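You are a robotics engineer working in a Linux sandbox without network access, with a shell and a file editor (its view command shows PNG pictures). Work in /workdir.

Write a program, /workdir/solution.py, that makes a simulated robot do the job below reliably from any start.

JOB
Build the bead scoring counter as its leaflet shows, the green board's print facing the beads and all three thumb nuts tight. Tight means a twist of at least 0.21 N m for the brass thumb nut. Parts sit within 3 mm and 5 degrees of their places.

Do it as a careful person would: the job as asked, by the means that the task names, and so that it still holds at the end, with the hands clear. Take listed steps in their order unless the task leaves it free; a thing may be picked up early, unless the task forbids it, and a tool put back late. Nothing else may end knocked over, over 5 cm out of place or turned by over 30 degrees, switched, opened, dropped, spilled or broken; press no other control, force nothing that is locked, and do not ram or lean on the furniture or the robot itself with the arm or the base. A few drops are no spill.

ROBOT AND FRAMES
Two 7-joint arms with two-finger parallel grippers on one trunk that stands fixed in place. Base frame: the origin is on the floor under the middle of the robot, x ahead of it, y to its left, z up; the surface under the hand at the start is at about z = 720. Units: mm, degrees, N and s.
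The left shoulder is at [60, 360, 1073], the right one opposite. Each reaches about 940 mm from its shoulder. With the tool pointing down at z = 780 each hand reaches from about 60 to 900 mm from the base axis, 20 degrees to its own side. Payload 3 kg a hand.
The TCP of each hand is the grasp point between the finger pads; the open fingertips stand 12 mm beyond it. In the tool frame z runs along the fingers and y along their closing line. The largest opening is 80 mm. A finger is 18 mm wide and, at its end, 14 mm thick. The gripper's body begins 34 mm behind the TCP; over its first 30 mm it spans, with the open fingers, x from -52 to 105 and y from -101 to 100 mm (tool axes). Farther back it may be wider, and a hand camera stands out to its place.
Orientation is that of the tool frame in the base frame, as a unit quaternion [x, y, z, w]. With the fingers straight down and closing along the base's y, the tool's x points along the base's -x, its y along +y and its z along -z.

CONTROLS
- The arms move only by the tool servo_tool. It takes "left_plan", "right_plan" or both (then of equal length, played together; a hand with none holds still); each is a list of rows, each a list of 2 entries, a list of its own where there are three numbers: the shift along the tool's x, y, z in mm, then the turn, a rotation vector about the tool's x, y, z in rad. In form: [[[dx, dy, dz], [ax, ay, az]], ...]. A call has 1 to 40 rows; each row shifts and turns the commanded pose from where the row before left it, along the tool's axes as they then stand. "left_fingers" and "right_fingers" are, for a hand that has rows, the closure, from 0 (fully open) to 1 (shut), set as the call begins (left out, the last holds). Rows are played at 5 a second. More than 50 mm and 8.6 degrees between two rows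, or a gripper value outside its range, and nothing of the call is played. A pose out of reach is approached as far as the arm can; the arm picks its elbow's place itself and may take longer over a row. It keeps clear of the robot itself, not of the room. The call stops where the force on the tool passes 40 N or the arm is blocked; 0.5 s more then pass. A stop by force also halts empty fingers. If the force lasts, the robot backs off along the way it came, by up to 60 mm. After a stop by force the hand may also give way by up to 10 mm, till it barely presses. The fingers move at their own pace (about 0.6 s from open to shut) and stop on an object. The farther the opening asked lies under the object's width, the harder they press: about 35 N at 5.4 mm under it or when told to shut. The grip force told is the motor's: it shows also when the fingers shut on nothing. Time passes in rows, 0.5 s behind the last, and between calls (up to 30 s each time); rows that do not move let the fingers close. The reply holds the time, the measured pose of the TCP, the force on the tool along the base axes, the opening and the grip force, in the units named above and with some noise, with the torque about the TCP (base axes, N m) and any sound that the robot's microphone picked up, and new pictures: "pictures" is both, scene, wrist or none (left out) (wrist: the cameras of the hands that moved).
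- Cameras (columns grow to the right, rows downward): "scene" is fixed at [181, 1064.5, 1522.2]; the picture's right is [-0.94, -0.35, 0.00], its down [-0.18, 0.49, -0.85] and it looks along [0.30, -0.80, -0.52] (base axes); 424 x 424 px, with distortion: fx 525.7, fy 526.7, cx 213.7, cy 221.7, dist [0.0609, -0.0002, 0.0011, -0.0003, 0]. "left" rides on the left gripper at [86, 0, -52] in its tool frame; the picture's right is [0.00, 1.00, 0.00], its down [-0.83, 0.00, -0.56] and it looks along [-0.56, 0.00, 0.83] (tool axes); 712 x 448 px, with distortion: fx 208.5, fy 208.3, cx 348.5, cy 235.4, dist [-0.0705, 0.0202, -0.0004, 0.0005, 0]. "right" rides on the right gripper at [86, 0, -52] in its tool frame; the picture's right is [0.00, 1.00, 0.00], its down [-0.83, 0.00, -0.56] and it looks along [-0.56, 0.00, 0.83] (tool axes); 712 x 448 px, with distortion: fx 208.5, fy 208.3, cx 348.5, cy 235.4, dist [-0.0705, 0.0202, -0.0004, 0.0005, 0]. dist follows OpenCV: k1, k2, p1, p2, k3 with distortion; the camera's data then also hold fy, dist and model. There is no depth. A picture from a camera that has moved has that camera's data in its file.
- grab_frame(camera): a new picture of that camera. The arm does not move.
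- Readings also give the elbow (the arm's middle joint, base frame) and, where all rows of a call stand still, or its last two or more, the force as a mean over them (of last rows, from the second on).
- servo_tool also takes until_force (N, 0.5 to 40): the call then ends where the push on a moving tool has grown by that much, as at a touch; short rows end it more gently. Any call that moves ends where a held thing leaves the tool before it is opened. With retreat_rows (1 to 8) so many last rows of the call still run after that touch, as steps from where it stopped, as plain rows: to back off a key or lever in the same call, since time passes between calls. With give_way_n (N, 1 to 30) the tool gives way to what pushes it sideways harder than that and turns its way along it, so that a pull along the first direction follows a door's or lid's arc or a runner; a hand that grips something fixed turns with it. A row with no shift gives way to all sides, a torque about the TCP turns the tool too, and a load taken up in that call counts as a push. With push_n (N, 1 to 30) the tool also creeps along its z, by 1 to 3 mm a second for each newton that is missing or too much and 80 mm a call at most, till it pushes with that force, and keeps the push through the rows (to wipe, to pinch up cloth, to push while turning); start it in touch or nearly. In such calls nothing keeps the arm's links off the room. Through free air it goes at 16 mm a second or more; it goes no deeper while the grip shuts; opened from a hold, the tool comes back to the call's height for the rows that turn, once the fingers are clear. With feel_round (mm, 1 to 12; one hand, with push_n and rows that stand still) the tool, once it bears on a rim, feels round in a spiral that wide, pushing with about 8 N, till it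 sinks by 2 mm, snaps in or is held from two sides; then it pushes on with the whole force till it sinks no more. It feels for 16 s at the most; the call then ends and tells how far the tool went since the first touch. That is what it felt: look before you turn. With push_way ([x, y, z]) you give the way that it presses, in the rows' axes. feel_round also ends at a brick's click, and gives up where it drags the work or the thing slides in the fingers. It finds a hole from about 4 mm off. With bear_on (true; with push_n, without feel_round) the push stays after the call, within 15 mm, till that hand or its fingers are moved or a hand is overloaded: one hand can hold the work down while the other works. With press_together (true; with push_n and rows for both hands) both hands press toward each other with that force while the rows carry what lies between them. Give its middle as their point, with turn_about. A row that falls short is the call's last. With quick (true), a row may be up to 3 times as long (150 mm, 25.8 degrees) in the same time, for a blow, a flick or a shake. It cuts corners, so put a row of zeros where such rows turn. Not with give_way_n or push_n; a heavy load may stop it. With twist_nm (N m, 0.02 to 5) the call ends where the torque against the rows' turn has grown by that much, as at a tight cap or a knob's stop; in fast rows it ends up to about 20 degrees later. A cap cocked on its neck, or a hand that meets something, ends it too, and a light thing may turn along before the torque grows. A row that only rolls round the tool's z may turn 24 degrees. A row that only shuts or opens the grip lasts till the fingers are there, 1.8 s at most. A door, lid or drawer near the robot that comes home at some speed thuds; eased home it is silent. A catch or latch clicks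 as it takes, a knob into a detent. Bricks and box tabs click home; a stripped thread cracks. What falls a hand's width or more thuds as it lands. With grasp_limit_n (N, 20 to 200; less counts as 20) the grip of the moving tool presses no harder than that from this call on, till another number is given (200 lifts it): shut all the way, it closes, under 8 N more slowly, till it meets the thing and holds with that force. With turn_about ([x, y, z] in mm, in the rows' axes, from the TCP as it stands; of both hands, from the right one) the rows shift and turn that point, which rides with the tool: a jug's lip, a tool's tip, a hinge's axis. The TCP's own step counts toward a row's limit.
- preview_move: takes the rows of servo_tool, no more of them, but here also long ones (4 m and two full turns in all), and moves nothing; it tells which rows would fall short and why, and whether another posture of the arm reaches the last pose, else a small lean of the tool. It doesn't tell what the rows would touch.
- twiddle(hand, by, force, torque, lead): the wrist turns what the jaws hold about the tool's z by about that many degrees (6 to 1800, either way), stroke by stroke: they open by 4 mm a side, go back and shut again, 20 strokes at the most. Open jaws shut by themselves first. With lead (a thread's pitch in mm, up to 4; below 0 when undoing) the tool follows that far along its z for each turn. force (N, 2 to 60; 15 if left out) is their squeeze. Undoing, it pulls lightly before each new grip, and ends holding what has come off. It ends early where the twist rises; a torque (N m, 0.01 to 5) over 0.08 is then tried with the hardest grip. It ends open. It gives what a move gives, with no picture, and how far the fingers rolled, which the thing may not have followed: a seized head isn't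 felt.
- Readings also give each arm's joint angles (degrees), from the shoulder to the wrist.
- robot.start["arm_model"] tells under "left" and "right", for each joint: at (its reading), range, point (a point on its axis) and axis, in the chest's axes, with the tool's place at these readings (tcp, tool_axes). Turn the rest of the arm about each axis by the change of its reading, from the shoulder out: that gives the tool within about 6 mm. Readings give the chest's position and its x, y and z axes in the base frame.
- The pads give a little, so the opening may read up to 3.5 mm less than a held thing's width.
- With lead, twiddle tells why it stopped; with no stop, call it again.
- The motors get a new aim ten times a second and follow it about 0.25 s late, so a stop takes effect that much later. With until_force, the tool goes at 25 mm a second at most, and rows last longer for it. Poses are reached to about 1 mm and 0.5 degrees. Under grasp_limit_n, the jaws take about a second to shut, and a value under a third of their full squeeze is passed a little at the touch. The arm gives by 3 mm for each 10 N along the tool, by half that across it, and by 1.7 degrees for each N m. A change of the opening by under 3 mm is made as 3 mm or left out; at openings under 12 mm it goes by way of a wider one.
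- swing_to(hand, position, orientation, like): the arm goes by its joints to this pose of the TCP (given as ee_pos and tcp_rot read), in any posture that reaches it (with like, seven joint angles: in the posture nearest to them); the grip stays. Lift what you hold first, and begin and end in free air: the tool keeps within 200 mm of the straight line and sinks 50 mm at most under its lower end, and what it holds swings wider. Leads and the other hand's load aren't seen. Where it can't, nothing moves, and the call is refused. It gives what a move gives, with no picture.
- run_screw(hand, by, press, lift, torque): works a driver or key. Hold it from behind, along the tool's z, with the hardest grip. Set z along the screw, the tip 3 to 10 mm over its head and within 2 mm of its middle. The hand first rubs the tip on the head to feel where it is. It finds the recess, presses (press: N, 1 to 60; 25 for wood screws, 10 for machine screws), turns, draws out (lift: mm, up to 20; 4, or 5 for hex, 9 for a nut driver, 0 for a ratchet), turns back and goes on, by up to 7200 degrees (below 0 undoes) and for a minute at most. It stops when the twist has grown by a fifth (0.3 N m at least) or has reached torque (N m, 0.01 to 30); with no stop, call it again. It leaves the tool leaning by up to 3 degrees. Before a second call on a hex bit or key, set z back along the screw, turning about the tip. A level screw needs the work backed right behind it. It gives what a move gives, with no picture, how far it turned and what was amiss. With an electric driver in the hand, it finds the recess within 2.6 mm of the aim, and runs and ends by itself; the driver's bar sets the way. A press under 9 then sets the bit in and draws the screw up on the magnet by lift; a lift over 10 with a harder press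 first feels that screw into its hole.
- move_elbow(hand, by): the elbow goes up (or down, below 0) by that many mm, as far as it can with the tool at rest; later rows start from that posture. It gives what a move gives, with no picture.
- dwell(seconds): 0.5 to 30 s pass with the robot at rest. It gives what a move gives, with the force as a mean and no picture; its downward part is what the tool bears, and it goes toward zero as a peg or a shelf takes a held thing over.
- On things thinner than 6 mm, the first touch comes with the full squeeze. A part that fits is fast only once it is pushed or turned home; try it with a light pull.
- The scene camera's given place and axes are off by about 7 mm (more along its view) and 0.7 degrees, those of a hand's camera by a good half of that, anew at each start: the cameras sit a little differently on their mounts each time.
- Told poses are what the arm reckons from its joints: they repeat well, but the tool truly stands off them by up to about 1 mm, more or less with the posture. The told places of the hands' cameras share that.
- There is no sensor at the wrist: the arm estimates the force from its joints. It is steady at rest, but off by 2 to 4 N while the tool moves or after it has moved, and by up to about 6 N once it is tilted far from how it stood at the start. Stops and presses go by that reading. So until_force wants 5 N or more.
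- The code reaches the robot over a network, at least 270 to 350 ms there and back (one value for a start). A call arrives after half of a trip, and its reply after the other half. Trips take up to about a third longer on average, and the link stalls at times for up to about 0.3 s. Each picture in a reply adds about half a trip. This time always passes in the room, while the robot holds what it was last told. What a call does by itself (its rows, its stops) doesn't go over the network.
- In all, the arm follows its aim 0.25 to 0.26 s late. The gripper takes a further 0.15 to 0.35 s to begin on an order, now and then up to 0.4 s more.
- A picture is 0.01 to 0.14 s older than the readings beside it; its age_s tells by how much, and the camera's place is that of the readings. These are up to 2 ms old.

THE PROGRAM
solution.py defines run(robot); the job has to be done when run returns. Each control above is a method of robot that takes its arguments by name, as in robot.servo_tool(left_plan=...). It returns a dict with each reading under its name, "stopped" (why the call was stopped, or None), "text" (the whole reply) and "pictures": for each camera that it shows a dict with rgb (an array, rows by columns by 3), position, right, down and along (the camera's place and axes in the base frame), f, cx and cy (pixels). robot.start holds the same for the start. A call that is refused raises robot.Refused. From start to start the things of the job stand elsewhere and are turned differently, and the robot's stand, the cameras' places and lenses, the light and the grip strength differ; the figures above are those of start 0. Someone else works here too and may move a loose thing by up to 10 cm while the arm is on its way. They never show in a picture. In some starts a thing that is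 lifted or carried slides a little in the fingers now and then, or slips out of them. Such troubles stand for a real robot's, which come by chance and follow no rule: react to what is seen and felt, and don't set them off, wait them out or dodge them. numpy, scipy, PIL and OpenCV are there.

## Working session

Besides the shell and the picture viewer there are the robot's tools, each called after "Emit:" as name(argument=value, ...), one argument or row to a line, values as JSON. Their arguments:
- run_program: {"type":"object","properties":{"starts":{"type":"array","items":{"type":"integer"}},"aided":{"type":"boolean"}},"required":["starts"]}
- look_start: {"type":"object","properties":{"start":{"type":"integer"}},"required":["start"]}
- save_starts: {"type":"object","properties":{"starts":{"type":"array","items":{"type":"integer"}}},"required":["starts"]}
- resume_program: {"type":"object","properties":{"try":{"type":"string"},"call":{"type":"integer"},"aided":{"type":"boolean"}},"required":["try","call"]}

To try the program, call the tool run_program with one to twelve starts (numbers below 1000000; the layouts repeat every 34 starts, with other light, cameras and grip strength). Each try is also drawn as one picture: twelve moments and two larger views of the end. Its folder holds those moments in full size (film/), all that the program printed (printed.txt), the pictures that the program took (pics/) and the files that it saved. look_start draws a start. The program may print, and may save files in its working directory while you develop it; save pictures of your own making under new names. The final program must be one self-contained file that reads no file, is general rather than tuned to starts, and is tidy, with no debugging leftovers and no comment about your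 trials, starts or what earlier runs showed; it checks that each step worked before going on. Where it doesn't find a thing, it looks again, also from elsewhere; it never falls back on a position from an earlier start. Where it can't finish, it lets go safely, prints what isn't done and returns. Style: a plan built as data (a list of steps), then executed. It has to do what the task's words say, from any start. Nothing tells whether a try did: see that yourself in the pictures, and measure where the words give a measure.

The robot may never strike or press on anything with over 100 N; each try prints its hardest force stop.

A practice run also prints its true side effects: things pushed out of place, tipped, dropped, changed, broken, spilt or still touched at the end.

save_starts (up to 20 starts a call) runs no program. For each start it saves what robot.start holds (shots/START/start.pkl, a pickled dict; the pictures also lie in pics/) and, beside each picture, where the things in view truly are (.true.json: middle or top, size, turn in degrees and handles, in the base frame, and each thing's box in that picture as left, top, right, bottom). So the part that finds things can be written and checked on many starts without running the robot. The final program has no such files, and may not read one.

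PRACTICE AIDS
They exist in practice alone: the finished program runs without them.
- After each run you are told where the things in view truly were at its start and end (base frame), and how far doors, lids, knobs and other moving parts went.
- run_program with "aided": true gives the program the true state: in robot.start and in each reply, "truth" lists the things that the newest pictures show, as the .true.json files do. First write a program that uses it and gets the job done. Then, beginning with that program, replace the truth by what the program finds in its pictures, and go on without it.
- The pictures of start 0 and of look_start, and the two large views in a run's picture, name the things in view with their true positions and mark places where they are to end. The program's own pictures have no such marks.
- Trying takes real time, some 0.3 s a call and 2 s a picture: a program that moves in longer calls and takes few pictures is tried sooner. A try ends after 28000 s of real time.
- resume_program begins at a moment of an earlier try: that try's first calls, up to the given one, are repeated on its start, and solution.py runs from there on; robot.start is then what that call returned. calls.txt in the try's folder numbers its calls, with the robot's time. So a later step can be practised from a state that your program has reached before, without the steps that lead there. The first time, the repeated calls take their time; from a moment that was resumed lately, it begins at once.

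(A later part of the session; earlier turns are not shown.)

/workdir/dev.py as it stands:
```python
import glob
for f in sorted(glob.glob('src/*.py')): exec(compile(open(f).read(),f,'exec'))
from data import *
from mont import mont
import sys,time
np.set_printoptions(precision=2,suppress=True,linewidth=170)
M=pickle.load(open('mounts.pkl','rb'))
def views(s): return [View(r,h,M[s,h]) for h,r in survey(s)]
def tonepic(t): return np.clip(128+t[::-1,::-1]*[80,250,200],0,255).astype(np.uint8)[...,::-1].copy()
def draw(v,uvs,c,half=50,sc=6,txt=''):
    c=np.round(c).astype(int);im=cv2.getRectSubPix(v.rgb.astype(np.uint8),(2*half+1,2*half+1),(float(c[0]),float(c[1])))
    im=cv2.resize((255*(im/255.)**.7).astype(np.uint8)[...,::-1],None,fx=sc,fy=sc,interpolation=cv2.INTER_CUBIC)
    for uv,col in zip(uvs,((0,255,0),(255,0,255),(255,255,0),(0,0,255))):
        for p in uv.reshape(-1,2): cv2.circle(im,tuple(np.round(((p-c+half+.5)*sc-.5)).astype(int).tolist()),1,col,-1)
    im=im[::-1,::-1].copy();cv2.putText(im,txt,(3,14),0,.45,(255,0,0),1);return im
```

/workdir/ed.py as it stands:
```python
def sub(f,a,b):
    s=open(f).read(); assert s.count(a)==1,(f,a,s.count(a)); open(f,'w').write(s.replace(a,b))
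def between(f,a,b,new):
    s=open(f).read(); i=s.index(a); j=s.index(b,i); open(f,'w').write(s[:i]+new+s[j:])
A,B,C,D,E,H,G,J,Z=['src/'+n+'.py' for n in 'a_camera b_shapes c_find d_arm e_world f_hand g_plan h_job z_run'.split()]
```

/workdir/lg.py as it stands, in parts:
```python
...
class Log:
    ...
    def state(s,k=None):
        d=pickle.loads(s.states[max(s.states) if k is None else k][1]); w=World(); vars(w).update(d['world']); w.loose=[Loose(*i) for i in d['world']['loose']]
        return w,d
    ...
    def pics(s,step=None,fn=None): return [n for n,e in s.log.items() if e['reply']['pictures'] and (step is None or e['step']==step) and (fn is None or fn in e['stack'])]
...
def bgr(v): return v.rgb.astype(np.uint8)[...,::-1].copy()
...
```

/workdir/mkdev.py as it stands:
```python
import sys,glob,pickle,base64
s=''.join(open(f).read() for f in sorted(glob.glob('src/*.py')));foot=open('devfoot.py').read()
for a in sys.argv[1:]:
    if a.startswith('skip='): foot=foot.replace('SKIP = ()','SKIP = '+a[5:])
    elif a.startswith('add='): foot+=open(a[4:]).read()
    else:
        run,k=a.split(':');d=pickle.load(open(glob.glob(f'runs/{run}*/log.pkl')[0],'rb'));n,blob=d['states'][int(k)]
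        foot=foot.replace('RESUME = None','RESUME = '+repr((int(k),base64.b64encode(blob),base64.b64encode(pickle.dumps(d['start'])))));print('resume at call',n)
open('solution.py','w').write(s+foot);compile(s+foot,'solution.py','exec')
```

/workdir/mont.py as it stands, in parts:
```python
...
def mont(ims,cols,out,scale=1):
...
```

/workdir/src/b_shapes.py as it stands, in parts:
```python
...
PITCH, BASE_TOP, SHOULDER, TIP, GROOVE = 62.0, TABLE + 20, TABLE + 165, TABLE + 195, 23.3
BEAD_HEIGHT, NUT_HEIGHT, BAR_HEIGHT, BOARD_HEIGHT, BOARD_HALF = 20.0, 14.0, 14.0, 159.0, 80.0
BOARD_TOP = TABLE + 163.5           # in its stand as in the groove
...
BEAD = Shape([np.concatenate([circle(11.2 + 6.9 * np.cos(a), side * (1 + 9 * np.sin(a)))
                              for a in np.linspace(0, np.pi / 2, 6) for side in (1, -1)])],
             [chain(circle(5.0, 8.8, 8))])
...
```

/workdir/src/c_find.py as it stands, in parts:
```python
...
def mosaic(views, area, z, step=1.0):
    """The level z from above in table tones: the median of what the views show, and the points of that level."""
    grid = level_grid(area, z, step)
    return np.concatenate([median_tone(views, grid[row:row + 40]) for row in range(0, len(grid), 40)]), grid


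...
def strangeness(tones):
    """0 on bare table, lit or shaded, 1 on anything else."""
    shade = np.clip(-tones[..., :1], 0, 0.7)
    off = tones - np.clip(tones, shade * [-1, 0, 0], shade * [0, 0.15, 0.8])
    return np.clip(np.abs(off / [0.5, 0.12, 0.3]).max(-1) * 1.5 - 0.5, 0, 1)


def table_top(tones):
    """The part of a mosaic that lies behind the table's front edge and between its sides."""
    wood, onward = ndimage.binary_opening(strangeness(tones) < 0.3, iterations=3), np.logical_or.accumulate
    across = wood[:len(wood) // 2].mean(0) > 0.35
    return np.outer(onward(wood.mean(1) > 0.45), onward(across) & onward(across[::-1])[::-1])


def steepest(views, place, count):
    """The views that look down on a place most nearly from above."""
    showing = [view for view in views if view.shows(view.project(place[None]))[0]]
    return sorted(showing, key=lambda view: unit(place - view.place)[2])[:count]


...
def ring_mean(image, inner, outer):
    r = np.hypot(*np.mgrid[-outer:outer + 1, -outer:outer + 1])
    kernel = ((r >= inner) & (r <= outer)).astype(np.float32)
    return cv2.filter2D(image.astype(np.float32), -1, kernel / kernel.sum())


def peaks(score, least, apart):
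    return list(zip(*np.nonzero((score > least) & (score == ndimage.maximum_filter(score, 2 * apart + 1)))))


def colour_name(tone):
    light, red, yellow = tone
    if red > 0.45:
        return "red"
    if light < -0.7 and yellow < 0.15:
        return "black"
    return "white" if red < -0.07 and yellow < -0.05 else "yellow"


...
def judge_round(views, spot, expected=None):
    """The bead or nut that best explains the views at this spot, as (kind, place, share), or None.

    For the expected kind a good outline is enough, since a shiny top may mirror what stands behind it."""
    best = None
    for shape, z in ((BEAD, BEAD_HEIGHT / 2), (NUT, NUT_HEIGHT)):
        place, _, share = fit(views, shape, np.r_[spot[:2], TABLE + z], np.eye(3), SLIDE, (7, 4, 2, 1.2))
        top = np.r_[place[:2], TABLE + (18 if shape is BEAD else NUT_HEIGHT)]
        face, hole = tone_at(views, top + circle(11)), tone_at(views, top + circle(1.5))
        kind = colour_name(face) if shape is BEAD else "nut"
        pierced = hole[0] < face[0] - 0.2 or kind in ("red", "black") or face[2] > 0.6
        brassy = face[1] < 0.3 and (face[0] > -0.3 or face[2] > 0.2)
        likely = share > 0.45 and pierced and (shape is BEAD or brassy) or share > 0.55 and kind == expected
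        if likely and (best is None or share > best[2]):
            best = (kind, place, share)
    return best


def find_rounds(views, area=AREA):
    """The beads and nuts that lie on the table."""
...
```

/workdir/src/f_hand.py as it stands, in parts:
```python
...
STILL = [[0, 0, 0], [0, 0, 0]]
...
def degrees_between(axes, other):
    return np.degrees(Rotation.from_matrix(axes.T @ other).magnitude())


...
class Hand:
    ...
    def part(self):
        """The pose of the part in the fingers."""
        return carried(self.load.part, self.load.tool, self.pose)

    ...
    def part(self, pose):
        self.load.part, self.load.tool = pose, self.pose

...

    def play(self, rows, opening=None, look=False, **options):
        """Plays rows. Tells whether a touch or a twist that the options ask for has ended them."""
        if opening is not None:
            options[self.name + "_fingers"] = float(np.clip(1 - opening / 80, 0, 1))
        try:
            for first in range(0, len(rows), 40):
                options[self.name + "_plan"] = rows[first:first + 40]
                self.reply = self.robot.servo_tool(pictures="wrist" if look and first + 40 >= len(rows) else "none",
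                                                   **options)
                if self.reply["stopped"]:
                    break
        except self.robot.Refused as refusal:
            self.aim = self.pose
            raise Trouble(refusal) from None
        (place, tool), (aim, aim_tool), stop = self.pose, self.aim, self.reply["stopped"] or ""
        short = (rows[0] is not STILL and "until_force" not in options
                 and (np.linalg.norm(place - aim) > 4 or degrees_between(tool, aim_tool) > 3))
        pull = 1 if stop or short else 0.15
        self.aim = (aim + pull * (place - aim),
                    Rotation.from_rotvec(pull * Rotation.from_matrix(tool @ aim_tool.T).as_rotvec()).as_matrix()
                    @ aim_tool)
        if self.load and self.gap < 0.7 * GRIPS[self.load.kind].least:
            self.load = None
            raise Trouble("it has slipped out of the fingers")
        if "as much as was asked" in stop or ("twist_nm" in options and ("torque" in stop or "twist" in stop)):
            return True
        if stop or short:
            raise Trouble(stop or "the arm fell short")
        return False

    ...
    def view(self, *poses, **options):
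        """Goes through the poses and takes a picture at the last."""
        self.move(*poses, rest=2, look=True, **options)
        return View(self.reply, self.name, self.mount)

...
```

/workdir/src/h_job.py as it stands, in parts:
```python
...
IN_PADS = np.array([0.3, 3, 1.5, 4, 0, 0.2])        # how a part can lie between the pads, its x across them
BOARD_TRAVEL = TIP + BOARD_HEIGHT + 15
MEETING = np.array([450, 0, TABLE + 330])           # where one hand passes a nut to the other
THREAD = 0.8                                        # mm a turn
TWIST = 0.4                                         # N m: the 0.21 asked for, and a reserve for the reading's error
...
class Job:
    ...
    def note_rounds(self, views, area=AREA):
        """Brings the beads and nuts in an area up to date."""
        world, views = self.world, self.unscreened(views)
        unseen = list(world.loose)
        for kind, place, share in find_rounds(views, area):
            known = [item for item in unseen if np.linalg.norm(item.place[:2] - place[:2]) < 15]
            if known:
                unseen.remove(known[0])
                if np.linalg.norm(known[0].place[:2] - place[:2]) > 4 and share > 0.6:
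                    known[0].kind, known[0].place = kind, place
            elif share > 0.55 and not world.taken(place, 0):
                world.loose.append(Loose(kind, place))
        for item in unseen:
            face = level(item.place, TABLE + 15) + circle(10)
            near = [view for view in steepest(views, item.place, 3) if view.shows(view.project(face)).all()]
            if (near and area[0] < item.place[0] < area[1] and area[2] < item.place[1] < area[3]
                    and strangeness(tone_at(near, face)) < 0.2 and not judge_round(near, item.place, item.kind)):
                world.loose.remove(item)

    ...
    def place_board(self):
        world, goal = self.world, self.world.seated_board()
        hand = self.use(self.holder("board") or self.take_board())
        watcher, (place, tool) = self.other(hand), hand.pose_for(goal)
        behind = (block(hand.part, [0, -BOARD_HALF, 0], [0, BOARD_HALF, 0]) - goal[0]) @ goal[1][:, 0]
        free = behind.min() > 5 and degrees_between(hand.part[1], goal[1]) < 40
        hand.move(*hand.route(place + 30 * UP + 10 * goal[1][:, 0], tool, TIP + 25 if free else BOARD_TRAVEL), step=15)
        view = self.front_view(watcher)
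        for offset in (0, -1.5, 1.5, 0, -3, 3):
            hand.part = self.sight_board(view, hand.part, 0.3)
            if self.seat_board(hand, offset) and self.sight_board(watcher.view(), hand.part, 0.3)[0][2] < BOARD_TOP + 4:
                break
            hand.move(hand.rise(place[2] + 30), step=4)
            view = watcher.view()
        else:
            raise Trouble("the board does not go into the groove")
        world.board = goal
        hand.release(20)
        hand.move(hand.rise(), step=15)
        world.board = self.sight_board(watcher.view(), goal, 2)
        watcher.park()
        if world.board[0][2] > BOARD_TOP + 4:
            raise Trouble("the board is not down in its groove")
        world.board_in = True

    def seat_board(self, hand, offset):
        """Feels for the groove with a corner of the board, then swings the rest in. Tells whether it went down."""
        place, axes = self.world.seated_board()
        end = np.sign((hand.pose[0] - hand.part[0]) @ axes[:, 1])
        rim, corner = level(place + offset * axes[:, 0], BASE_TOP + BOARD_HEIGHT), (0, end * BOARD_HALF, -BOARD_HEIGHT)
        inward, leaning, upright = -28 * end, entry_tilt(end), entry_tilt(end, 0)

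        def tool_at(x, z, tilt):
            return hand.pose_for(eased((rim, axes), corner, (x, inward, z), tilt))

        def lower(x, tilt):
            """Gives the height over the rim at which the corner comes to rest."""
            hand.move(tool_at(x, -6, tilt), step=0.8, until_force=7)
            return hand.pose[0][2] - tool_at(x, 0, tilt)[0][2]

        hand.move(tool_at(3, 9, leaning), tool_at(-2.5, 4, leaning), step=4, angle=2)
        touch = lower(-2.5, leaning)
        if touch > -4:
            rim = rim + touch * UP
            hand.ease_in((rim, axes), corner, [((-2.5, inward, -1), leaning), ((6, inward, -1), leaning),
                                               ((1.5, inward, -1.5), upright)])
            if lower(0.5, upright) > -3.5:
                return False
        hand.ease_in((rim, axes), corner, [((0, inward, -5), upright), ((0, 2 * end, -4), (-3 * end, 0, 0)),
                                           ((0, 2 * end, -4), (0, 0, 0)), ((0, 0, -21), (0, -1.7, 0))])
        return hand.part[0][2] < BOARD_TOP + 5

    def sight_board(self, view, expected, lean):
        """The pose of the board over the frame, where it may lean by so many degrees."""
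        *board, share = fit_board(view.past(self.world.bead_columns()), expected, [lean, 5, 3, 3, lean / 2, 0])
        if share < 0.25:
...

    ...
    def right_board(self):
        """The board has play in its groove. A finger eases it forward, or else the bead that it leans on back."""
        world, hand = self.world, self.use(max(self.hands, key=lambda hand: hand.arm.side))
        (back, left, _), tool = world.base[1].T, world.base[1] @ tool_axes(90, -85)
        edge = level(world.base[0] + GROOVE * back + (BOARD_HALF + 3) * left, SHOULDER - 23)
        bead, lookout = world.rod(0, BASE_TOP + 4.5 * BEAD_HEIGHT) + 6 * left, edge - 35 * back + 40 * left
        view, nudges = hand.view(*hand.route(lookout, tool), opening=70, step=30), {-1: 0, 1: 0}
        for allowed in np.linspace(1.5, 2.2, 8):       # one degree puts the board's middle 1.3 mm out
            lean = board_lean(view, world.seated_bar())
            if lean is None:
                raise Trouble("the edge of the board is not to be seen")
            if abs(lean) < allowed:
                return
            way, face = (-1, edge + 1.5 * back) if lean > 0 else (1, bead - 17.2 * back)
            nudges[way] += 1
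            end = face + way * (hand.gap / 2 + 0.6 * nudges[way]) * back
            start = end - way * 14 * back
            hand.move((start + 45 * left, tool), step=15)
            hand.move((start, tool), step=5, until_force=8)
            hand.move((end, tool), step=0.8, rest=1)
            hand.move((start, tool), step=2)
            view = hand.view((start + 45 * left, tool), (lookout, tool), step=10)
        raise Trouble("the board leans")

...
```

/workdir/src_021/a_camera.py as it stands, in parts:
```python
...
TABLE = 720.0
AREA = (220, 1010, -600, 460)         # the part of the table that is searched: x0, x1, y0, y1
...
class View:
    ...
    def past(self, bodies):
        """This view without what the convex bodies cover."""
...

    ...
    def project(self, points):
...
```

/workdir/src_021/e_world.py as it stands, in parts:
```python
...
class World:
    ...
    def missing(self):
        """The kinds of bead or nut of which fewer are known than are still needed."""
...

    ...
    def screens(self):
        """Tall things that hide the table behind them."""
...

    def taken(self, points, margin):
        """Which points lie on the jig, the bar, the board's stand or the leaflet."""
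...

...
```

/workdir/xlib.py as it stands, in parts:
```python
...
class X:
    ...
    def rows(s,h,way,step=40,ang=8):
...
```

```bash
cd /workdir && cp -r src src_026 && cat > e1.py <<'E'
from ed import *
sub(C,'''return "white" if red < -0.07 and yellow < -0.05 else "yellow"''','''return "white" if 2 * red + yellow < -0.05 else "yellow"''')
sub(C,'''        likely = share > 0.45 and pierced and (shape is BEAD or brassy) or share > 0.55 and kind == expected
''','''        alike = pierced and (shape is BEAD or brassy)
        likely = share > 0.45 and alike or kind == expected and share > (0.35 if alike else 0.55)
''')
sub(J,'''                if np.linalg.norm(known[0].place[:2] - place[:2]) > 4 and share > 0.6:
''','''                if share > 0.6 and (np.linalg.norm(known[0].place[:2] - place[:2]) > 4 or kind in world.missing()):
''')
sub(J,'''self.sight_board(watcher.view(), hand.part, 0.3)[0][2] < BOARD_TOP + 4:''','''self.sight_board(watcher.view(), hand.part, 0.3)[0][2] < SEATED:''')
sub(J,'''        if world.board[0][2] > BOARD_TOP + 4:''','''        if world.board[0][2] > SEATED:''')
sub(J,'''        return hand.part[0][2] < BOARD_TOP + 5''','''        return hand.part[0][2] < SEATED + 3''')
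sub(J,'''BOARD_TRAVEL = TIP + BOARD_HEIGHT + 15
''','''BOARD_TRAVEL = TIP + BOARD_HEIGHT + 15
SEATED = BOARD_TOP + 5                              # a board whose top is seen below this is down in its groove
''')
sub(J,'''        for allowed in np.linspace(1.5, 2.2, 8):       # one degree puts the board's middle 1.3 mm out
''','''        for _ in range(9):
''')
sub(J,'''            if abs(lean) < allowed:
''','''            if -1.5 - 0.35 * nudges[1] < lean < 1.2 + 0.1 * nudges[-1]:      # a degree puts its middle 1.3 mm out
''')
sub(H,'''    def play(self, rows, opening=None, look=False, **options):''','''    def play(self, rows, opening=None, look=False, **options):''')
sub(H,'''        short = (rows[0] is not STILL and "until_force" not in options
                 and (np.linalg.norm(place - aim) > 4 or degrees_between(tool, aim_tool) > 3))
        pull = 1 if stop or short else 0.15
''','''        miss = max(np.linalg.norm(place - aim) / 4, degrees_between(tool, aim_tool) / 3)
        short = rows[0] is not STILL and "until_force" not in options and miss > (3 if look else 1)
        pull = 1 if stop or short else 0.15
''')
E
python e1.py && cat t31.py && ls runs/025_start40 && cat add3.py
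```

```text
from lg import *
# show the calls round each recover
for s in sys.argv[2:]:
    L=Log(f'{sys.argv[1]}_start{s}');print('== start',s)
    for n,e in L.log.items():
        if e['stack'][0] in('recover','give_up') and L.log[n-1]['stack'][0] not in('recover','give_up'):
            print('-- step',e['step']);L.show(n-4,n+1)
calls.txt
film
film.png
log.pkl
pics
printed.txt
solution.py

def _exp(job):
    w=job.world; rng=np.random.default_rng(int(abs(w.bar[0][1])*1000))
    for k in range(8):
        kind='nut' if k%2==0 and w.of_kind('nut') else ['white','yellow','red','black'][rng.integers(4)]
        need=len(w.of_kind(kind)); World.missing=lambda s:[kind] if len(s.of_kind(kind))<need else []
        index=HOME_ROD.get(kind,int(rng.integers(3)))
        for _ in range(4):
            try:
                hand,hover=job.fetch(kind,index); break
            except Trouble as t: print('   ',job.robot.n,kind,t); job.recover()
        else: continue
        before=list(w.loose)
        route=hand.route(level(hover[0],TRAVEL),hover[1]); phase=rng.random()
        if phase<.3: hand.move(hand.rise(rng.uniform(820,940))); hand.load=None; hand.move(hand.rise(),opening=50,step=20)
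        elif phase<.8 and len(route)>3:
            cut=int(rng.integers(1,len(route)-2)); hand.move(*route[:cut],step=40); hand.load=None; hand.move(*route[cut:],opening=50,step=40)
        else:
            hand.move(*route,step=40); hand.move((hover[0]+np.r_[rng.normal(0,3,2),0],hover[1]),step=20); hand.load=None; hand.move(rest=2,opening=50)
        n=job.robot.n; at=hand.pose[0]
        job.recover()
        print(n,kind,'phase %.1f'%phase,at.round(),'->',[(i.kind,i.place[:2].round().tolist()) for i in w.loose if i not in before],'LOST' if w.missing() else '')
    World.missing=lambda s:[]
PLAN[2].action=_exp;PLAN[2].arguments=();PLAN[2].tries=1
```

```bash
cd /workdir && grep -h LOST runs/025_*/printed.txt; for s in 35 36 39 40 42 46; do echo $s; grep LOST runs/025_start$s/printed.txt; done; cat t47.py
```

```text
175 yellow phase 0.9 [ 600. -144.  939.] -> [] LOST
170 nut phase 0.5 [599.  24. 984.] -> [] LOST
212 red phase 0.3 [ 600. -100.  985.] -> [] LOST
205 nut phase 1.0 [ 596. -151.  939.] -> [] LOST
22 nut phase 0.4 [ 600. -100.  985.] -> [('yellow', [526.0, -286.0]), ('red', [604.0, -175.0])] LOST
206 nut phase 0.8 [608. -34. 939.] -> [] LOST
247 black phase 0.6 [ 601. -101.  985.] -> [] LOST
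289 nut phase 1.0 [ 597. -107.  939.] -> [] LOST
53 white phase 0.9 [598.  72. 940.] -> [] LOST
181 nut phase 0.3 [600.  12. 986.] -> [] LOST
50 nut phase 0.3 [599.  74. 985.] -> [] LOST
92 red phase 0.8 [602. -49. 939.] -> [] LOST
167 red phase 0.9 [600. -50. 940.] -> [] LOST
328 yellow phase 0.5 [600.  11. 984.] -> [] LOST
35
175 yellow phase 0.9 [ 600. -144.  939.] -> [] LOST
36
170 nut phase 0.5 [599.  24. 984.] -> [] LOST
212 red phase 0.3 [ 600. -100.  985.] -> [] LOST
39
205 nut phase 1.0 [ 596. -151.  939.] -> [] LOST
40
22 nut phase 0.4 [ 600. -100.  985.] -> [('yellow', [526.0, -286.0]), ('red', [604.0, -175.0])] LOST
206 nut phase 0.8 [608. -34. 939.] -> [] LOST
247 black phase 0.6 [ 601. -101.  985.] -> [] LOST
289 nut phase 1.0 [ 597. -107.  939.] -> [] LOST
42
53 white phase 0.9 [598.  72. 940.] -> [] LOST
181 nut phase 0.3 [600.  12. 986.] -> [] LOST
46
50 nut phase 0.3 [599.  74. 985.] -> [] LOST
92 red phase 0.8 [602. -49. 939.] -> [] LOST
167 red phase 0.9 [600. -50. 940.] -> [] LOST
328 yellow phase 0.5 [600.  11. 984.] -> [] LOST
from lg import *
ims=[]
for s,n in ((36,170),(36,212),(35,175),(39,205),(40,22),(40,206),(40,289),(42,181),(46,50)):
    L=Log(f'025_start{s}');ns=[k for k in L.pics(fn='take_stock') if n<k<n+45][:22]
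    vs=[L.view(k) for k in ns]
    for v in vs: v.tone=v.rgb
    t=mosaic(vs,(230,900,-560,380),TABLE+14,2.0)[0]
    im=np.clip(t,0,255).astype(np.uint8)[::-1,::-1,::-1].copy();cv2.putText(im,f'{s}:{n}',(3,14),0,.5,(255,0,0),1)
    ims.append(im)
mont(ims,3,'v/a.png',1)
```

```bash
cd /workdir && cat > t53.py <<'E'
from lg import *
cases=((36,170),(36,212),(35,175),(39,205),(40,22),(40,206),(40,247),(40,289),(42,53),(42,181),(46,50),(46,92),(46,167),(46,328))
ims=[]
for s,n in cases:
    L=Log(f'025_start{s}');ns=[k for k in L.pics(fn='take_stock') if n<k<n+45][:22]
    w=L.state(2)[0]
    vs=[L.view(k).past(w.screens()) for k in ns]
    rounds=find_rounds(vs)
    tones, grid = mosaic(vs, AREA, TABLE + 16, 1.0)
    strange = strangeness(tones)
    around = ring_mean(strange, 24, 30)
    blobs = cv2.GaussianBlur(ring_mean(strange, 0, 13) - around, None, 4)
    top=table_top(tones)
    c=[(blobs[p],grid[p]) for p in peaks(blobs*top,0.15,14)]
    c=[(b,p) for b,p in c if not w.taken(p,-5) and all(np.linalg.norm(p[:2]-r[1][:2])>20 for r in rounds if r[2]>.55)]
    c.sort(key=lambda e:-e[0])
    print(s,n,len(rounds),[(r[0],r[1][:2].round().tolist(),round(r[2],2)) for r in rounds if r[2]<=.6],[(round(float(b),2),p[:2].tolist()) for b,p in c[:6]])
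    for b,p in c[:3]:
        v=steepest(vs,p,1)[0];px=v.project(p).astype(int);im=cv2.getRectSubPix(bgr(v),(50,50),tuple(map(float,px)));im=cv2.resize(im,None,fx=3,fy=3,interpolation=cv2.INTER_CUBIC)
        cv2.putText(im,f'{s}:{n} {b:.2f}',(3,14),0,.5,(255,0,0),1);ims.append(im)
mont(ims,9,'v/a.png',1)
E
time python t53.py
```

```text
36 170 17 [] [(0.6, [647.0, -600.0]), (0.58, [525.0, -600.0]), (0.57, [913.0, 150.0]), (0.54, [748.0, -522.0]), (0.53, [509.0, -406.0]), (0.49, [706.0, -583.0])]
36 212 17 [('red', [424.0, -443.0], 0.49)] [(0.78, [424.0, -440.0]), (0.61, [646.0, -600.0]), (0.58, [524.0, -600.0]), (0.57, [911.0, 150.0]), (0.53, [749.0, -522.0]), (0.53, [510.0, -405.0])]
35 175 16 [] [(0.71, [681.0, -165.0]), (0.62, [220.0, -600.0]), (0.56, [878.0, -600.0]), (0.55, [841.0, -600.0]), (0.54, [510.0, -506.0]), (0.53, [940.0, 63.0])]
39 205 17 [] [(0.65, [220.0, -600.0]), (0.6, [1009.0, -407.0]), (0.54, [750.0, -571.0]), (0.53, [537.0, -69.0]), (0.53, [510.0, -456.0]), (0.52, [508.0, -570.0])]
40 22 18 [('nut', [599.0, -274.0], 0.53)] [(0.6, [598.0, -269.0]), (0.52, [509.0, -408.0]), (0.52, [751.0, -525.0]), (0.5, [505.0, -521.0]), (0.49, [709.0, -586.0]), (0.48, [1009.0, -429.0])]
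40 206 17 [] [(0.59, [681.0, 17.0]), (0.53, [959.0, -600.0]), (0.52, [750.0, -525.0]), (0.52, [509.0, -408.0]), (0.52, [505.0, -522.0]), (0.48, [1009.0, -430.0])]
40 247 16 [] [(0.57, [668.0, 49.0]), (0.52, [509.0, -408.0]), (0.52, [751.0, -525.0]), (0.51, [960.0, -600.0]), (0.5, [505.0, -521.0]), (0.49, [709.0, -587.0])]
40 289 17 [('nut', [686.0, -190.0], 0.51), ('nut', [683.0, 19.0], 0.47)] [(0.57, [668.0, 49.0]), (0.52, [509.0, -408.0]), (0.52, [750.0, -525.0]), (0.51, [959.0, -600.0]), (0.51, [505.0, -521.0]), (0.48, [1009.0, 200.0])]
42 53 17 [] [(0.53, [509.0, -356.0]), (0.52, [960.0, 245.0]), (0.52, [751.0, -472.0]), (0.52, [220.0, -600.0]), (0.52, [654.0, -557.0]), (0.51, [506.0, -471.0])]
42 181 16 [] [(0.6, [220.0, -600.0]), (0.55, [959.0, 245.0]), (0.52, [751.0, -473.0]), (0.52, [512.0, -354.0]), (0.51, [654.0, -557.0]), (0.51, [506.0, -472.0])]
46 50 17 [] [(0.65, [220.0, -600.0]), (0.52, [509.0, -356.0]), (0.52, [751.0, -472.0]), (0.51, [838.0, -600.0]), (0.51, [654.0, -555.0]), (0.5, [505.0, -471.0])]
46 92 16 [] [(0.55, [220.0, -600.0]), (0.53, [509.0, -356.0]), (0.52, [751.0, -472.0]), (0.51, [505.0, -471.0]), (0.51, [704.0, -534.0]), (0.5, [654.0, -556.0])]
46 167 15 [] [(0.63, [220.0, -600.0]), (0.54, [838.0, -600.0]), (0.53, [509.0, -356.0]), (0.52, [751.0, -472.0]), (0.51, [505.0, -471.0]), (0.5, [704.0, -534.0])]
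46 328 14 [] [(0.53, [509.0, -356.0]), (0.52, [751.0, -472.0]), (0.51, [505.0, -470.0]), (0.51, [705.0, -534.0]), (0.5, [654.0, -555.0]), (0.5, [838.0, -600.0])]
real	2m8.192s
user	2m7.246s
sys	0m1.247s
```

View /workdir/v/a.png

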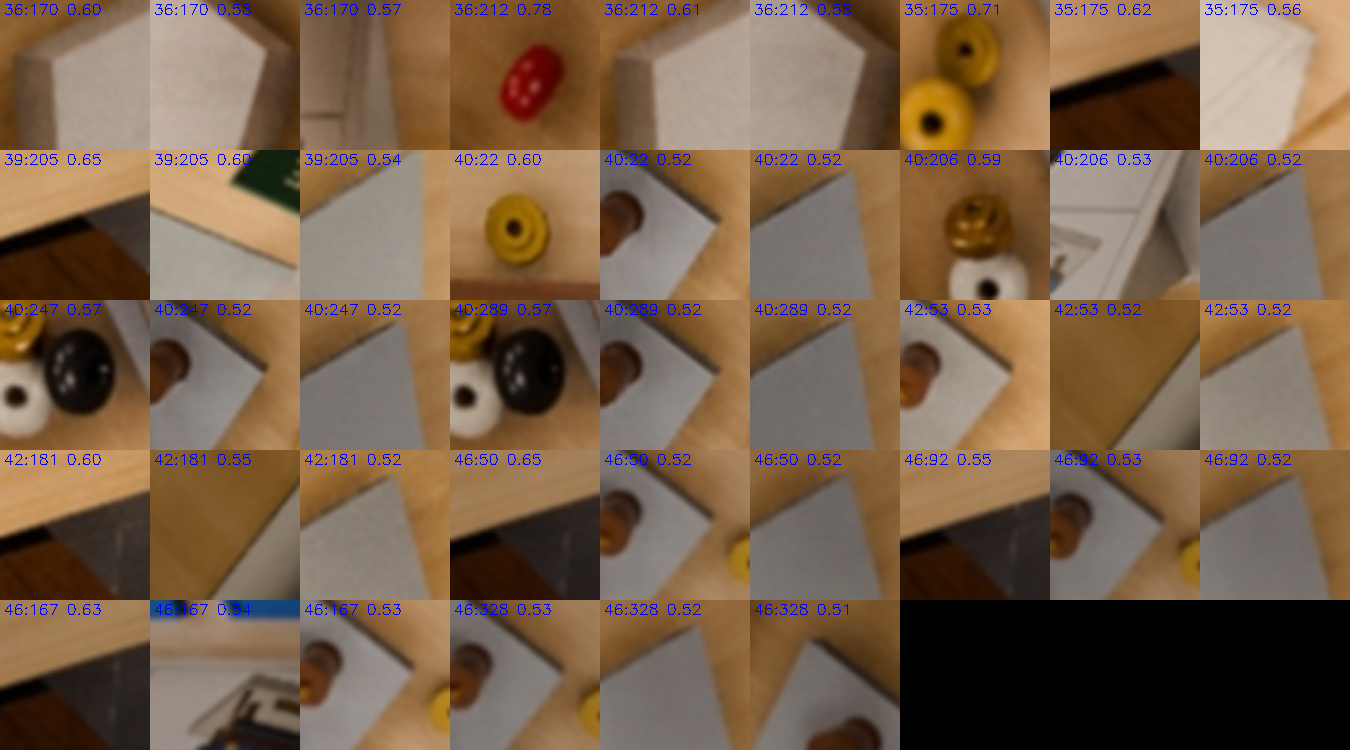

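```bash
cd /workdir && python mkdev.py
```

```text
(no output)
```

Emit:
run_program(
  starts=[56,57,59,60,61,62,63,64],
)

```text
start 56: the program ran to its end; ended at 1243 s after 428 calls; force stops 0; side effects: none; picture: runs/027_start56/film.png
truly, at the start (base frame, mm): white score bead middle [785.0, 243.0, 730.0], turned -84.0 degrees; white score bead middle [514.0, 304.0, 730.0], turned 26.0 degrees; white score bead middle [777.0, 321.0, 730.0], turned -51.0 degrees; white score bead middle [828.0, 31.0, 730.0], turned -180.0 degrees; black score bead middle [709.0, 204.0, 730.0], turned -84.0 degrees; yellow score bead middle [557.0, -141.0, 730.0], turned -123.0 degrees; yellow score bead middle [544.0, -237.0, 730.0], turned 24.0 degrees; yellow score bead middle [600.0, 315.0, 730.0], turned -71.0 degrees; yellow score bead middle [550.0, 188.0, 730.0], turned -174.0 degrees; black score bead middle [825.0, 85.0, 730.0], turned 101.0 degrees; red score bead middle [695.0, 286.0, 730.0], turned -46.0 degrees; red score bead middle [444.0, 216.0, 730.0], turned -64.0 degrees; red score bead middle [640.0, 184.0, 730.0], turned 161.0 degrees; red score bead middle [717.0, 113.0, 730.0], turned -163.0 degrees; black score bead middle [544.0, -19.0, 730.0], turned 141.0 degrees; green back board middle [809.0, -196.0, 803.0], turned -80.0 degrees
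truly, at the end (base frame, mm): white score bead middle [650.0, 74.0, 790.0], turned -75.0 degrees; white score bead middle [650.0, 74.0, 770.0], turned 28.0 degrees; white score bead middle [650.0, 75.0, 810.0], turned -51.0 degrees; white score bead middle [650.0, 75.0, 750.0], turned -150.0 degrees; black score bead middle [650.0, 74.0, 830.0], turned -83.0 degrees; yellow score bead middle [650.0, 12.0, 770.0], turned -110.0 degrees; yellow score bead middle [651.0, 12.0, 810.0], turned 25.0 degrees; yellow score bead middle [650.0, 12.0, 750.0], turned -72.0 degrees; yellow score bead middle [651.0, 12.0, 790.0], turned -173.0 degrees; black score bead middle [650.0, -50.0, 830.0], turned -179.0 degrees; red score bead middle [650.0, -50.0, 790.0], turned -46.0 degrees; red score bead middle [650.0, -50.0, 770.0], turned -64.0 degrees; red score bead middle [650.0, -50.0, 750.0], turned -110.0 degrees; red score bead middle [650.0, -50.0, 810.0], turned 27.0 degrees; black score bead middle [650.0, 12.0, 830.0], turned 111.0 degrees; green back board middle [673.0, 12.0, 804.0], turned -90.0 degrees
The counter is built.
calls 428 t 1243.0 heard []

start 57: the program ran to its end; ended at 1276 s after 415 calls; force stops 0; side effects: none; picture: runs/027_start57/film.png
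truly, at the start (base frame, mm): white score bead middle [680.0, -49.0, 730.0], turned 36.0 degrees; white score bead middle [491.0, 145.0, 730.0], turned -85.0 degrees; white score bead middle [680.0, 310.0, 730.0], turned -162.0 degrees; white score bead middle [750.0, 24.0, 730.0], turned 28.0 degrees; black score bead middle [723.0, 82.0, 730.0], turned 8.0 degrees; yellow score bead middle [420.0, 81.0, 730.0], turned 154.0 degrees; yellow score bead middle [431.0, -141.0, 730.0], turned -3.0 degrees; yellow score bead middle [577.0, 213.0, 730.0], turned -149.0 degrees; yellow score bead middle [744.0, 310.0, 730.0], turned 15.0 degrees; black score bead middle [819.0, 313.0, 730.0], turned -129.0 degrees; red score bead middle [769.0, 142.0, 730.0], turned 131.0 degrees; red score bead middle [399.0, 319.0, 730.0], turned 179.0 degrees; red score bead middle [449.0, -203.0, 730.0], turned -49.0 degrees; red score bead middle [428.0, 156.0, 730.0], turned 107.0 degrees; black score bead middle [376.0, 263.0, 730.0], turned -110.0 degrees; green back board middle [739.0, -219.0, 803.0], turned -92.0 degrees
truly, at the end (base frame, mm): white score bead middle [600.0, 74.0, 790.0], turned -153.0 degrees; white score bead middle [601.0, 74.0, 750.0], turned -65.0 degrees; white score bead middle [600.0, 75.0, 770.0], turned -170.0 degrees; white score bead middle [600.0, 75.0, 810.0], turned 68.0 degrees; black score bead middle [806.0, -74.0, 737.0], turned 118.0 degrees; yellow score bead middle [600.0, 12.0, 750.0], turned 153.0 degrees; yellow score bead middle [600.0, 12.0, 790.0], turned -14.0 degrees; yellow score bead middle [599.0, 13.0, 770.0], turned -147.0 degrees; yellow score bead middle [600.0, 12.0, 810.0], turned -7.0 degrees; black score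 bead middle [600.0, 12.0, 830.0], turned -99.0 degrees; red score bead middle [600.0, -50.0, 790.0], turned 101.0 degrees; red score bead middle [600.0, -50.0, 750.0], turned -160.0 degrees; red score bead middle [600.0, -50.0, 810.0], turned -46.0 degrees; red score bead middle [600.0, -50.0, 770.0], turned 107.0 degrees; black score bead middle [601.0, 74.0, 830.0], turned -121.0 degrees; green back board middle [739.0, -219.0, 803.0], turned -92.0 degrees
yellow bead 3 on the middle rod: it has slipped out of the fingers
black bead on the right rod: it has slipped out of the fingers
black bead on the right rod: it has slipped out of the fingers
black bead on the right rod: no black is to be seen
black bead on the right rod: no black is to be seen
black bead on the right rod: no black is to be seen
black bead on the right rod: no black is to be seen
Not done: black bead on the right rod; bring awkward nuts into the open; board in the groove; bar on the rods; nut tight on the left rod; nut tight on the middle rod; nut tight on the right rod; board upright; hands clear
calls 415 t 1275.8 heard [(99, 'thud'), (257, 'thud')]

start 59: the program ran to its end; ended at 1297 s after 454 calls; force stops 0; side effects: none; picture: runs/027_start59/film.png
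truly, at the start (base frame, mm): white score bead middle [456.0, 118.0, 730.0], turned 62.0 degrees; white score bead middle [508.0, 206.0, 730.0], turned 76.0 degrees; white score bead middle [679.0, 103.0, 730.0], turned 131.0 degrees; white score bead middle [628.0, 190.0, 730.0], turned -34.0 degrees; black score bead middle [580.0, 304.0, 730.0], turned 38.0 degrees; yellow score bead middle [366.0, -273.0, 730.0], turned 29.0 degrees; yellow score bead middle [393.0, 24.0, 730.0], turned -61.0 degrees; yellow score bead middle [748.0, 137.0, 730.0], turned -89.0 degrees; yellow score bead middle [747.0, 224.0, 730.0], turned -92.0 degrees; black score bead middle [292.0, 192.0, 730.0], turned 175.0 degrees; red score bead middle [504.0, 41.0, 730.0], turned 148.0 degrees; red score bead middle [499.0, 309.0, 730.0], turned -19.0 degrees; red score bead middle [515.0, -33.0, 730.0], turned 32.0 degrees; red score bead middle [728.0, 319.0, 730.0], turned -27.0 degrees; black score bead middle [379.0, 215.0, 730.0], turned 23.0 degrees; green back board middle [730.0, -220.0, 803.0], turned -94.0 degrees
truly, at the end (base frame, mm): white score bead middle [601.0, 74.0, 790.0], turned 81.0 degrees; white score bead middle [601.0, 74.0, 770.0], turned 84.0 degrees; white score bead middle [601.0, 74.0, 810.0], turned 170.0 degrees; white score bead middle [601.0, 74.0, 750.0], turned -124.0 degrees; black score bead middle [599.0, -51.0, 830.0], turned 72.0 degrees; yellow score bead middle [600.0, 12.0, 810.0], turned 3.0 degrees; yellow score bead middle [600.0, 11.0, 770.0], turned -60.0 degrees; yellow score bead middle [600.0, 12.0, 790.0], turned -78.0 degrees; yellow score bead middle [601.0, 12.0, 750.0], turned -93.0 degrees; black score bead middle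 [601.0, 74.0, 830.0], turned 162.0 degrees; red score bead middle [600.0, -51.0, 750.0], turned 128.0 degrees; red score bead middle [600.0, -50.0, 790.0], turned -12.0 degrees; red score bead middle [599.0, -51.0, 770.0], turned 36.0 degrees; red score bead middle [599.0, -51.0, 810.0], turned -27.0 degrees; black score bead middle [600.0, 12.0, 830.0], turned 33.0 degrees; green back board middle [621.0, 12.0, 804.0], turned -90.0 degrees
white bead 2 on the left rod: it is not there
black bead on the left rod: it has slipped out of the fingers
The counter is built.
calls 454 t 1297.1 heard [(187, 'thud')]

start 60: the program ran to its end; ended at 1286 s after 449 calls; force stops 0; side effects: none; picture: runs/027_start60/film.png
truly, at the start (base frame, mm): white score bead middle [530.0, 252.0, 730.0], turned 96.0 degrees; white score bead middle [780.0, 25.0, 730.0], turned -104.0 degrees; white score bead middle [746.0, 96.0, 730.0], turned -134.0 degrees; white score bead middle [503.0, 106.0, 730.0], turned -17.0 degrees; black score bead middle [387.0, -49.0, 730.0], turned 175.0 degrees; yellow score bead middle [665.0, -37.0, 730.0], turned -88.0 degrees; yellow score bead middle [631.0, -185.0, 730.0], turned 155.0 degrees; yellow score bead middle [671.0, 303.0, 730.0], turned 128.0 degrees; yellow score bead middle [509.0, 171.0, 730.0], turned 16.0 degrees; black score bead middle [755.0, 314.0, 730.0], turned -109.0 degrees; red score bead middle [376.0, 83.0, 730.0], turned -54.0 degrees; red score bead middle [485.0, 11.0, 730.0], turned 9.0 degrees; red score bead middle [510.0, -98.0, 730.0], turned -11.0 degrees; red score bead middle [601.0, -126.0, 730.0], turned -97.0 degrees; black score bead middle [712.0, 229.0, 730.0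], turned -102.0 degrees; green back board middle [740.0, -199.0, 803.0], turned -73.0 degrees
truly, at the end (base frame, mm): white score bead middle [600.0, 73.0, 770.0], turned 96.0 degrees; white score bead middle [600.0, 73.0, 790.0], turned -133.0 degrees; white score bead middle [600.0, 73.0, 810.0], turned -125.0 degrees; white score bead middle [600.0, 74.0, 750.0], turned -7.0 degrees; black score bead middle [600.0, 73.0, 830.0], turned 176.0 degrees; yellow score bead middle [600.0, 11.0, 810.0], turned -89.0 degrees; yellow score bead middle [600.0, 11.0, 790.0], turned -154.0 degrees; yellow score bead middle [599.0, 11.0, 750.0], turned 128.0 degrees; yellow score bead middle [600.0, 11.0, 770.0], turned 46.0 degrees; black score bead middle [600.0, -51.0, 830.0], turned -113.0 degrees; red score bead middle [599.0, -51.0, 770.0], turned -55.0 degrees; red score bead middle [600.0, -51.0, 790.0], turned -10.0 degrees; red score bead middle [600.0, -51.0, 750.0], turned -51.0 degrees; red score bead middle [600.0, -50.0, 810.0], turned -157.0 degrees; black score bead middle [600.0, 11.0, 830.0], turned -115.0 degrees; green back board middle [623.0, 11.0, 804.0], turned -90.0 degrees
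The counter is built.
calls 449 t 1285.6 heard []

start 61: the program ran to its end; ended at 1556 s after 529 calls; force stops 0; side effects: none; picture: runs/027_start61/film.png
truly, at the start (base frame, mm): white score bead middle [759.0, 212.0, 730.0], turned 97.0 degrees; white score bead middle [625.0, 338.0, 730.0], turned 50.0 degrees; white score bead middle [732.0, 143.0, 730.0], turned 154.0 degrees; white score bead middle [827.0, 309.0, 730.0], turned -48.0 degrees; black score bead middle [837.0, -1.0, 730.0], turned 92.0 degrees; yellow score bead middle [536.0, -291.0, 730.0], turned -15.0 degrees; yellow score bead middle [774.0, -111.0, 730.0], turned -20.0 degrees; yellow score bead middle [641.0, 191.0, 730.0], turned 71.0 degrees; yellow score bead middle [562.0, 257.0, 730.0], turned 67.0 degrees; black score bead middle [726.0, 32.0, 730.0], turned 20.0 degrees; red score bead middle [813.0, 82.0, 730.0], turned 169.0 degrees; red score bead middle [503.0, 250.0, 730.0], turned 88.0 degrees; red score bead middle [557.0, -71.0, 730.0], turned 153.0 degrees; red score bead middle [733.0, 312.0, 730.0], turned -109.0 degrees; black score bead middle [501.0, 68.0, 730.0], turned -23.0 degrees; green back board middle [837.0, -167.0, 803.0], turned -90.0 degrees
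truly, at the end (base frame, mm): white score bead middle [651.0, 74.0, 750.0], turned 97.0 degrees; white score bead middle [651.0, 74.0, 770.0], turned 49.0 degrees; white score bead middle [651.0, 75.0, 810.0], turned 9.0 degrees; white score bead middle [650.0, 74.0, 790.0], turned -48.0 degrees; black score bead middle [650.0, -50.0, 830.0], turned -148.0 degrees; yellow score bead middle [650.0, 13.0, 750.0], turned 80.0 degrees; yellow score bead middle [650.0, 12.0, 770.0], turned -6.0 degrees; yellow score bead middle [650.0, 13.0, 790.0], turned 61.0 degrees; yellow score bead middle [650.0, 12.0, 810.0], turned 75.0 degrees; black score bead middle [650.0, 12.0, 830.0], turned 3.0 degrees; red score bead middle [650.0, -51.0, 810.0], turned -111.0 degrees; red score bead middle [650.0, -51.0, 790.0], turned 93.0 degrees; red score bead middle [650.0, -50.0, 770.0], turned 87.0 degrees; red score bead middle [649.0, -51.0, 750.0], turned -95.0 degrees; black score bead middle [651.0, 74.0, 830.0], turned -37.0 degrees; green back board middle [673.0, 12.0, 804.0], turned -90.0 degrees
white bead 4 on the left rod: it is not there
white bead 4 on the left rod: it has slipped out of the fingers
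yellow bead 3 on the middle rod: it has turned in the fingers
The counter is built.
calls 529 t 1555.8 heard []

start 62: the program ran to its end; ended at 885 s after 283 calls; force stops 3, the hardest at 63 N; side effects: none; picture: runs/027_start62/film.png
truly, at the start (base frame, mm): white score bead middle [361.0, 147.0, 730.0], turned -34.0 degrees; white score bead middle [530.0, 133.0, 730.0], turned 53.0 degrees; white score bead middle [706.0, 160.0, 730.0], turned -25.0 degrees; white score bead middle [414.0, 241.0, 730.0], turned 85.0 degrees; black score bead middle [515.0, -65.0, 730.0], turned 147.0 degrees; yellow score bead middle [758.0, -74.0, 730.0], turned 9.0 degrees; yellow score bead middle [402.0, -366.0, 730.0], turned 87.0 degrees; yellow score bead middle [463.0, 147.0, 730.0], turned 95.0 degrees; yellow score bead middle [648.0, 99.0, 730.0], turned 20.0 degrees; black score bead middle [511.0, -146.0, 730.0], turned 142.0 degrees; red score bead middle [770.0, 5.0, 730.0], turned 179.0 degrees; red score bead middle [720.0, 61.0, 730.0], turned 102.0 degrees; red score bead middle [499.0, 49.0, 730.0], turned 21.0 degrees; red score bead middle [709.0, -1.0, 730.0], turned 106.0 degrees; black score bead middle [622.0, 238.0, 730.0], turned -16.0 degrees; green back board middle [748.0, -229.0, 803.0], turned -84.0 degrees
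truly, at the end (base frame, mm): white score bead middle [611.0, 15.0, 779.0], turned -37.0 degrees; white score bead middle [623.0, 20.0, 761.0], turned 61.0 degrees; white score bead middle [517.0, -49.0, 730.0], turned 29.0 degrees; white score bead middle [414.0, 241.0, 730.0], turned 85.0 degrees; black score bead middle [489.0, -75.0, 730.0], turned 126.0 degrees; yellow score bead middle [758.0, -74.0, 730.0], turned 9.0 degrees; yellow score bead middle [402.0, -366.0, 730.0], turned 87.0 degrees; yellow score bead middle [463.0, 147.0, 730.0], turned 95.0 degrees; yellow score bead middle [648.0, 99.0, 730.0], turned 20.0 degrees; black score bead middle [511.0, -146.0, 730.0], turned 142.0 degrees; red score bead middle [754.0, 1.0, 730.0], turned -127.0 degrees; red score bead middle [720.0, 61.0, 730.0], turned 102.0 degrees; red score bead middle [499.0, 49.0, 730.0], turned 21.0 degrees; red score bead middle [709.0, -1.0, 730.0], turned 106.0 degrees; black score bead middle [622.0, 238.0, 730.0], turned -16.0 degrees; green back board middle [748.0, -229.0, 803.0], turned -84.0 degrees
bring awkward parts into the open: stopped in row 12 (right hand): the held thing left the tool; the commanded pose is now the measured one
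bring awkward parts into the open: it has slipped out of the fingers
white bead 1 on the left rod: the bead is not on the rod
white bead 1 on the left rod: the bead is not on the rod
white bead 1 on the left rod: the bead is not on the rod
white bead 1 on the left rod: stopped in row 6 (right hand): the force on the tool passed its limit at 63 N (the readings are from after the stop); the commanded pose is now the measured one
white bead 1 on the left rod: stopped in row 6 (right hand): the force on the tool passed its limit at 48 N (the readings are from after the stop); the commanded pose is now the measured one
white bead 1 on the left rod: stopped in row 6 (right hand): the force on the tool passed its limit at 46 N (the readings are from after the stop); the commanded pose is now the measured one
Not done: white bead 1 on the left rod; white bead 2 on the left rod; white bead 3 on the left rod; white bead 4 on the left rod; yellow bead 1 on the middle rod; yellow bead 2 on the middle rod; yellow bead 3 on the middle rod; yellow bead 4 on the middle rod; red bead 1 on the right rod; red bead 2 on the right rod; red bead 3 on the right rod; red bead 4 on the right rod; black bead on the left rod; black bead on the middle rod; black bead on the right rod; bring awkward nuts into the open; board in the groove; bar on the rods; nut tight on the left rod; nut tight on the middle rod; nut tight on the right rod; board upright; hands clear
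calls 283 t 885.0 heard [(29, 'thud')]

start 63: the program ran to its end; ended at 1200 s after 411 calls; force stops 0; side effects: none; picture: runs/027_start63/film.png
truly, at the start (base frame, mm): white score bead middle [681.0, 19.0, 730.0], turned 166.0 degrees; white score bead middle [554.0, 215.0, 730.0], turned -3.0 degrees; white score bead middle [526.0, 149.0, 730.0], turned -50.0 degrees; white score bead middle [715.0, 120.0, 730.0], turned -16.0 degrees; black score bead middle [821.0, 157.0, 730.0], turned -134.0 degrees; yellow score bead middle [536.0, -348.0, 730.0], turned -122.0 degrees; yellow score bead middle [800.0, -137.0, 730.0], turned 138.0 degrees; yellow score bead middle [599.0, 95.0, 730.0], turned 5.0 degrees; yellow score bead middle [726.0, 217.0, 730.0], turned 71.0 degrees; black score bead middle [672.0, -77.0, 730.0], turned 76.0 degrees; red score bead middle [710.0, -165.0, 730.0], turned -65.0 degrees; red score bead middle [376.0, 154.0, 730.0], turned 163.0 degrees; red score bead middle [393.0, -136.0, 730.0], turned -16.0 degrees; red score bead middle [494.0, -31.0, 730.0], turned 140.0 degrees; black score bead middle [768.0, -33.0, 730.0], turned -98.0 degrees; green back board middle [770.0, -306.0, 803.0], turned -89.0 degrees
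truly, at the end (base frame, mm): white score bead middle [600.0, -26.0, 810.0], turned -134.0 degrees; white score bead middle [600.0, -25.0, 750.0], turned -3.0 degrees; white score bead middle [600.0, -25.0, 770.0], turned -50.0 degrees; white score bead middle [600.0, -25.0, 790.0], turned -145.0 degrees; black score bead middle [599.0, -88.0, 830.0], turned -105.0 degrees; yellow score bead middle [600.0, -88.0, 770.0], turned -123.0 degrees; yellow score bead middle [599.0, -88.0, 810.0], turned 158.0 degrees; yellow score bead middle [600.0, -88.0, 750.0], turned 4.0 degrees; yellow score bead middle [599.0, -88.0, 790.0], turned 69.0 degrees; black score bead middle [600.0, -150.0, 830.0], turned -89.0 degrees; red score bead middle [599.0, -150.0, 810.0], turned 174.0 degrees; red score bead middle [600.0, -150.0, 790.0], turned 165.0 degrees; red score bead middle [599.0, -149.0, 750.0], turned -16.0 degrees; red score bead middle [600.0, -150.0, 770.0], turned 136.0 degrees; black score bead middle [601.0, -26.0, 830.0], turned -38.0 degrees; green back board middle [621.0, -88.0, 804.0], turned -90.0 degrees
The counter is built.
calls 411 t 1199.3 heard []

start 64: the program ran to its end; ended at 1105 s after 391 calls; force stops 0; side effects: none; picture: runs/027_start64/film.png
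truly, at the start (base frame, mm): white score bead middle [704.0, 127.0, 730.0], turned 132.0 degrees; white score bead middle [563.0, 99.0, 730.0], turned 76.0 degrees; white score bead middle [782.0, 5.0, 730.0], turned -154.0 degrees; white score bead middle [782.0, 186.0, 730.0], turned 130.0 degrees; black score bead middle [440.0, 18.0, 730.0], turned 78.0 degrees; yellow score bead middle [802.0, -101.0, 730.0], turned -73.0 degrees; yellow score bead middle [623.0, -201.0, 730.0], turned 177.0 degrees; yellow score bead middle [602.0, 178.0, 730.0], turned 164.0 degrees; yellow score bead middle [408.0, 126.0, 730.0], turned 78.0 degrees; black score bead middle [513.0, -97.0, 730.0], turned 68.0 degrees; red score bead middle [576.0, -26.0, 730.0], turned 88.0 degrees; red score bead middle [467.0, 116.0, 730.0], turned 154.0 degrees; red score bead middle [635.0, 109.0, 730.0], turned -14.0 degrees; red score bead middle [594.0, 258.0, 730.0], turned -97.0 degrees; black score bead middle [735.0, -69.0, 730.0], turned 29.0 degrees; green back board middle [785.0, -280.0, 803.0], turned -91.0 degrees
truly, at the end (base frame, mm): white score bead middle [651.0, 23.0, 770.0], turned 133.0 degrees; white score bead middle [650.0, 24.0, 750.0], turned 107.0 degrees; white score bead middle [651.0, 24.0, 810.0], turned 147.0 degrees; white score bead middle [651.0, 24.0, 790.0], turned 130.0 degrees; black score bead middle [651.0, 23.0, 830.0], turned 79.0 degrees; yellow score bead middle [650.0, -39.0, 810.0], turned -163.0 degrees; yellow score bead middle [651.0, -38.0, 790.0], turned 135.0 degrees; yellow score bead middle [651.0, -39.0, 750.0], turned 143.0 degrees; yellow score bead middle [650.0, -39.0, 770.0], turned 78.0 degrees; black score bead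 middle [650.0, -38.0, 830.0], turned 67.0 degrees; red score bead middle [651.0, -100.0, 810.0], turned 120.0 degrees; red score bead middle [651.0, -100.0, 750.0], turned 154.0 degrees; red score bead middle [651.0, -100.0, 790.0], turned 109.0 degrees; red score bead middle [651.0, -100.0, 770.0], turned -97.0 degrees; black score bead middle [651.0, -100.0, 830.0], turned -91.0 degrees; green back board middle [674.0, -38.0, 804.0], turned -90.0 degrees
The counter is built.
calls 391 t 1104.4 heard []
```

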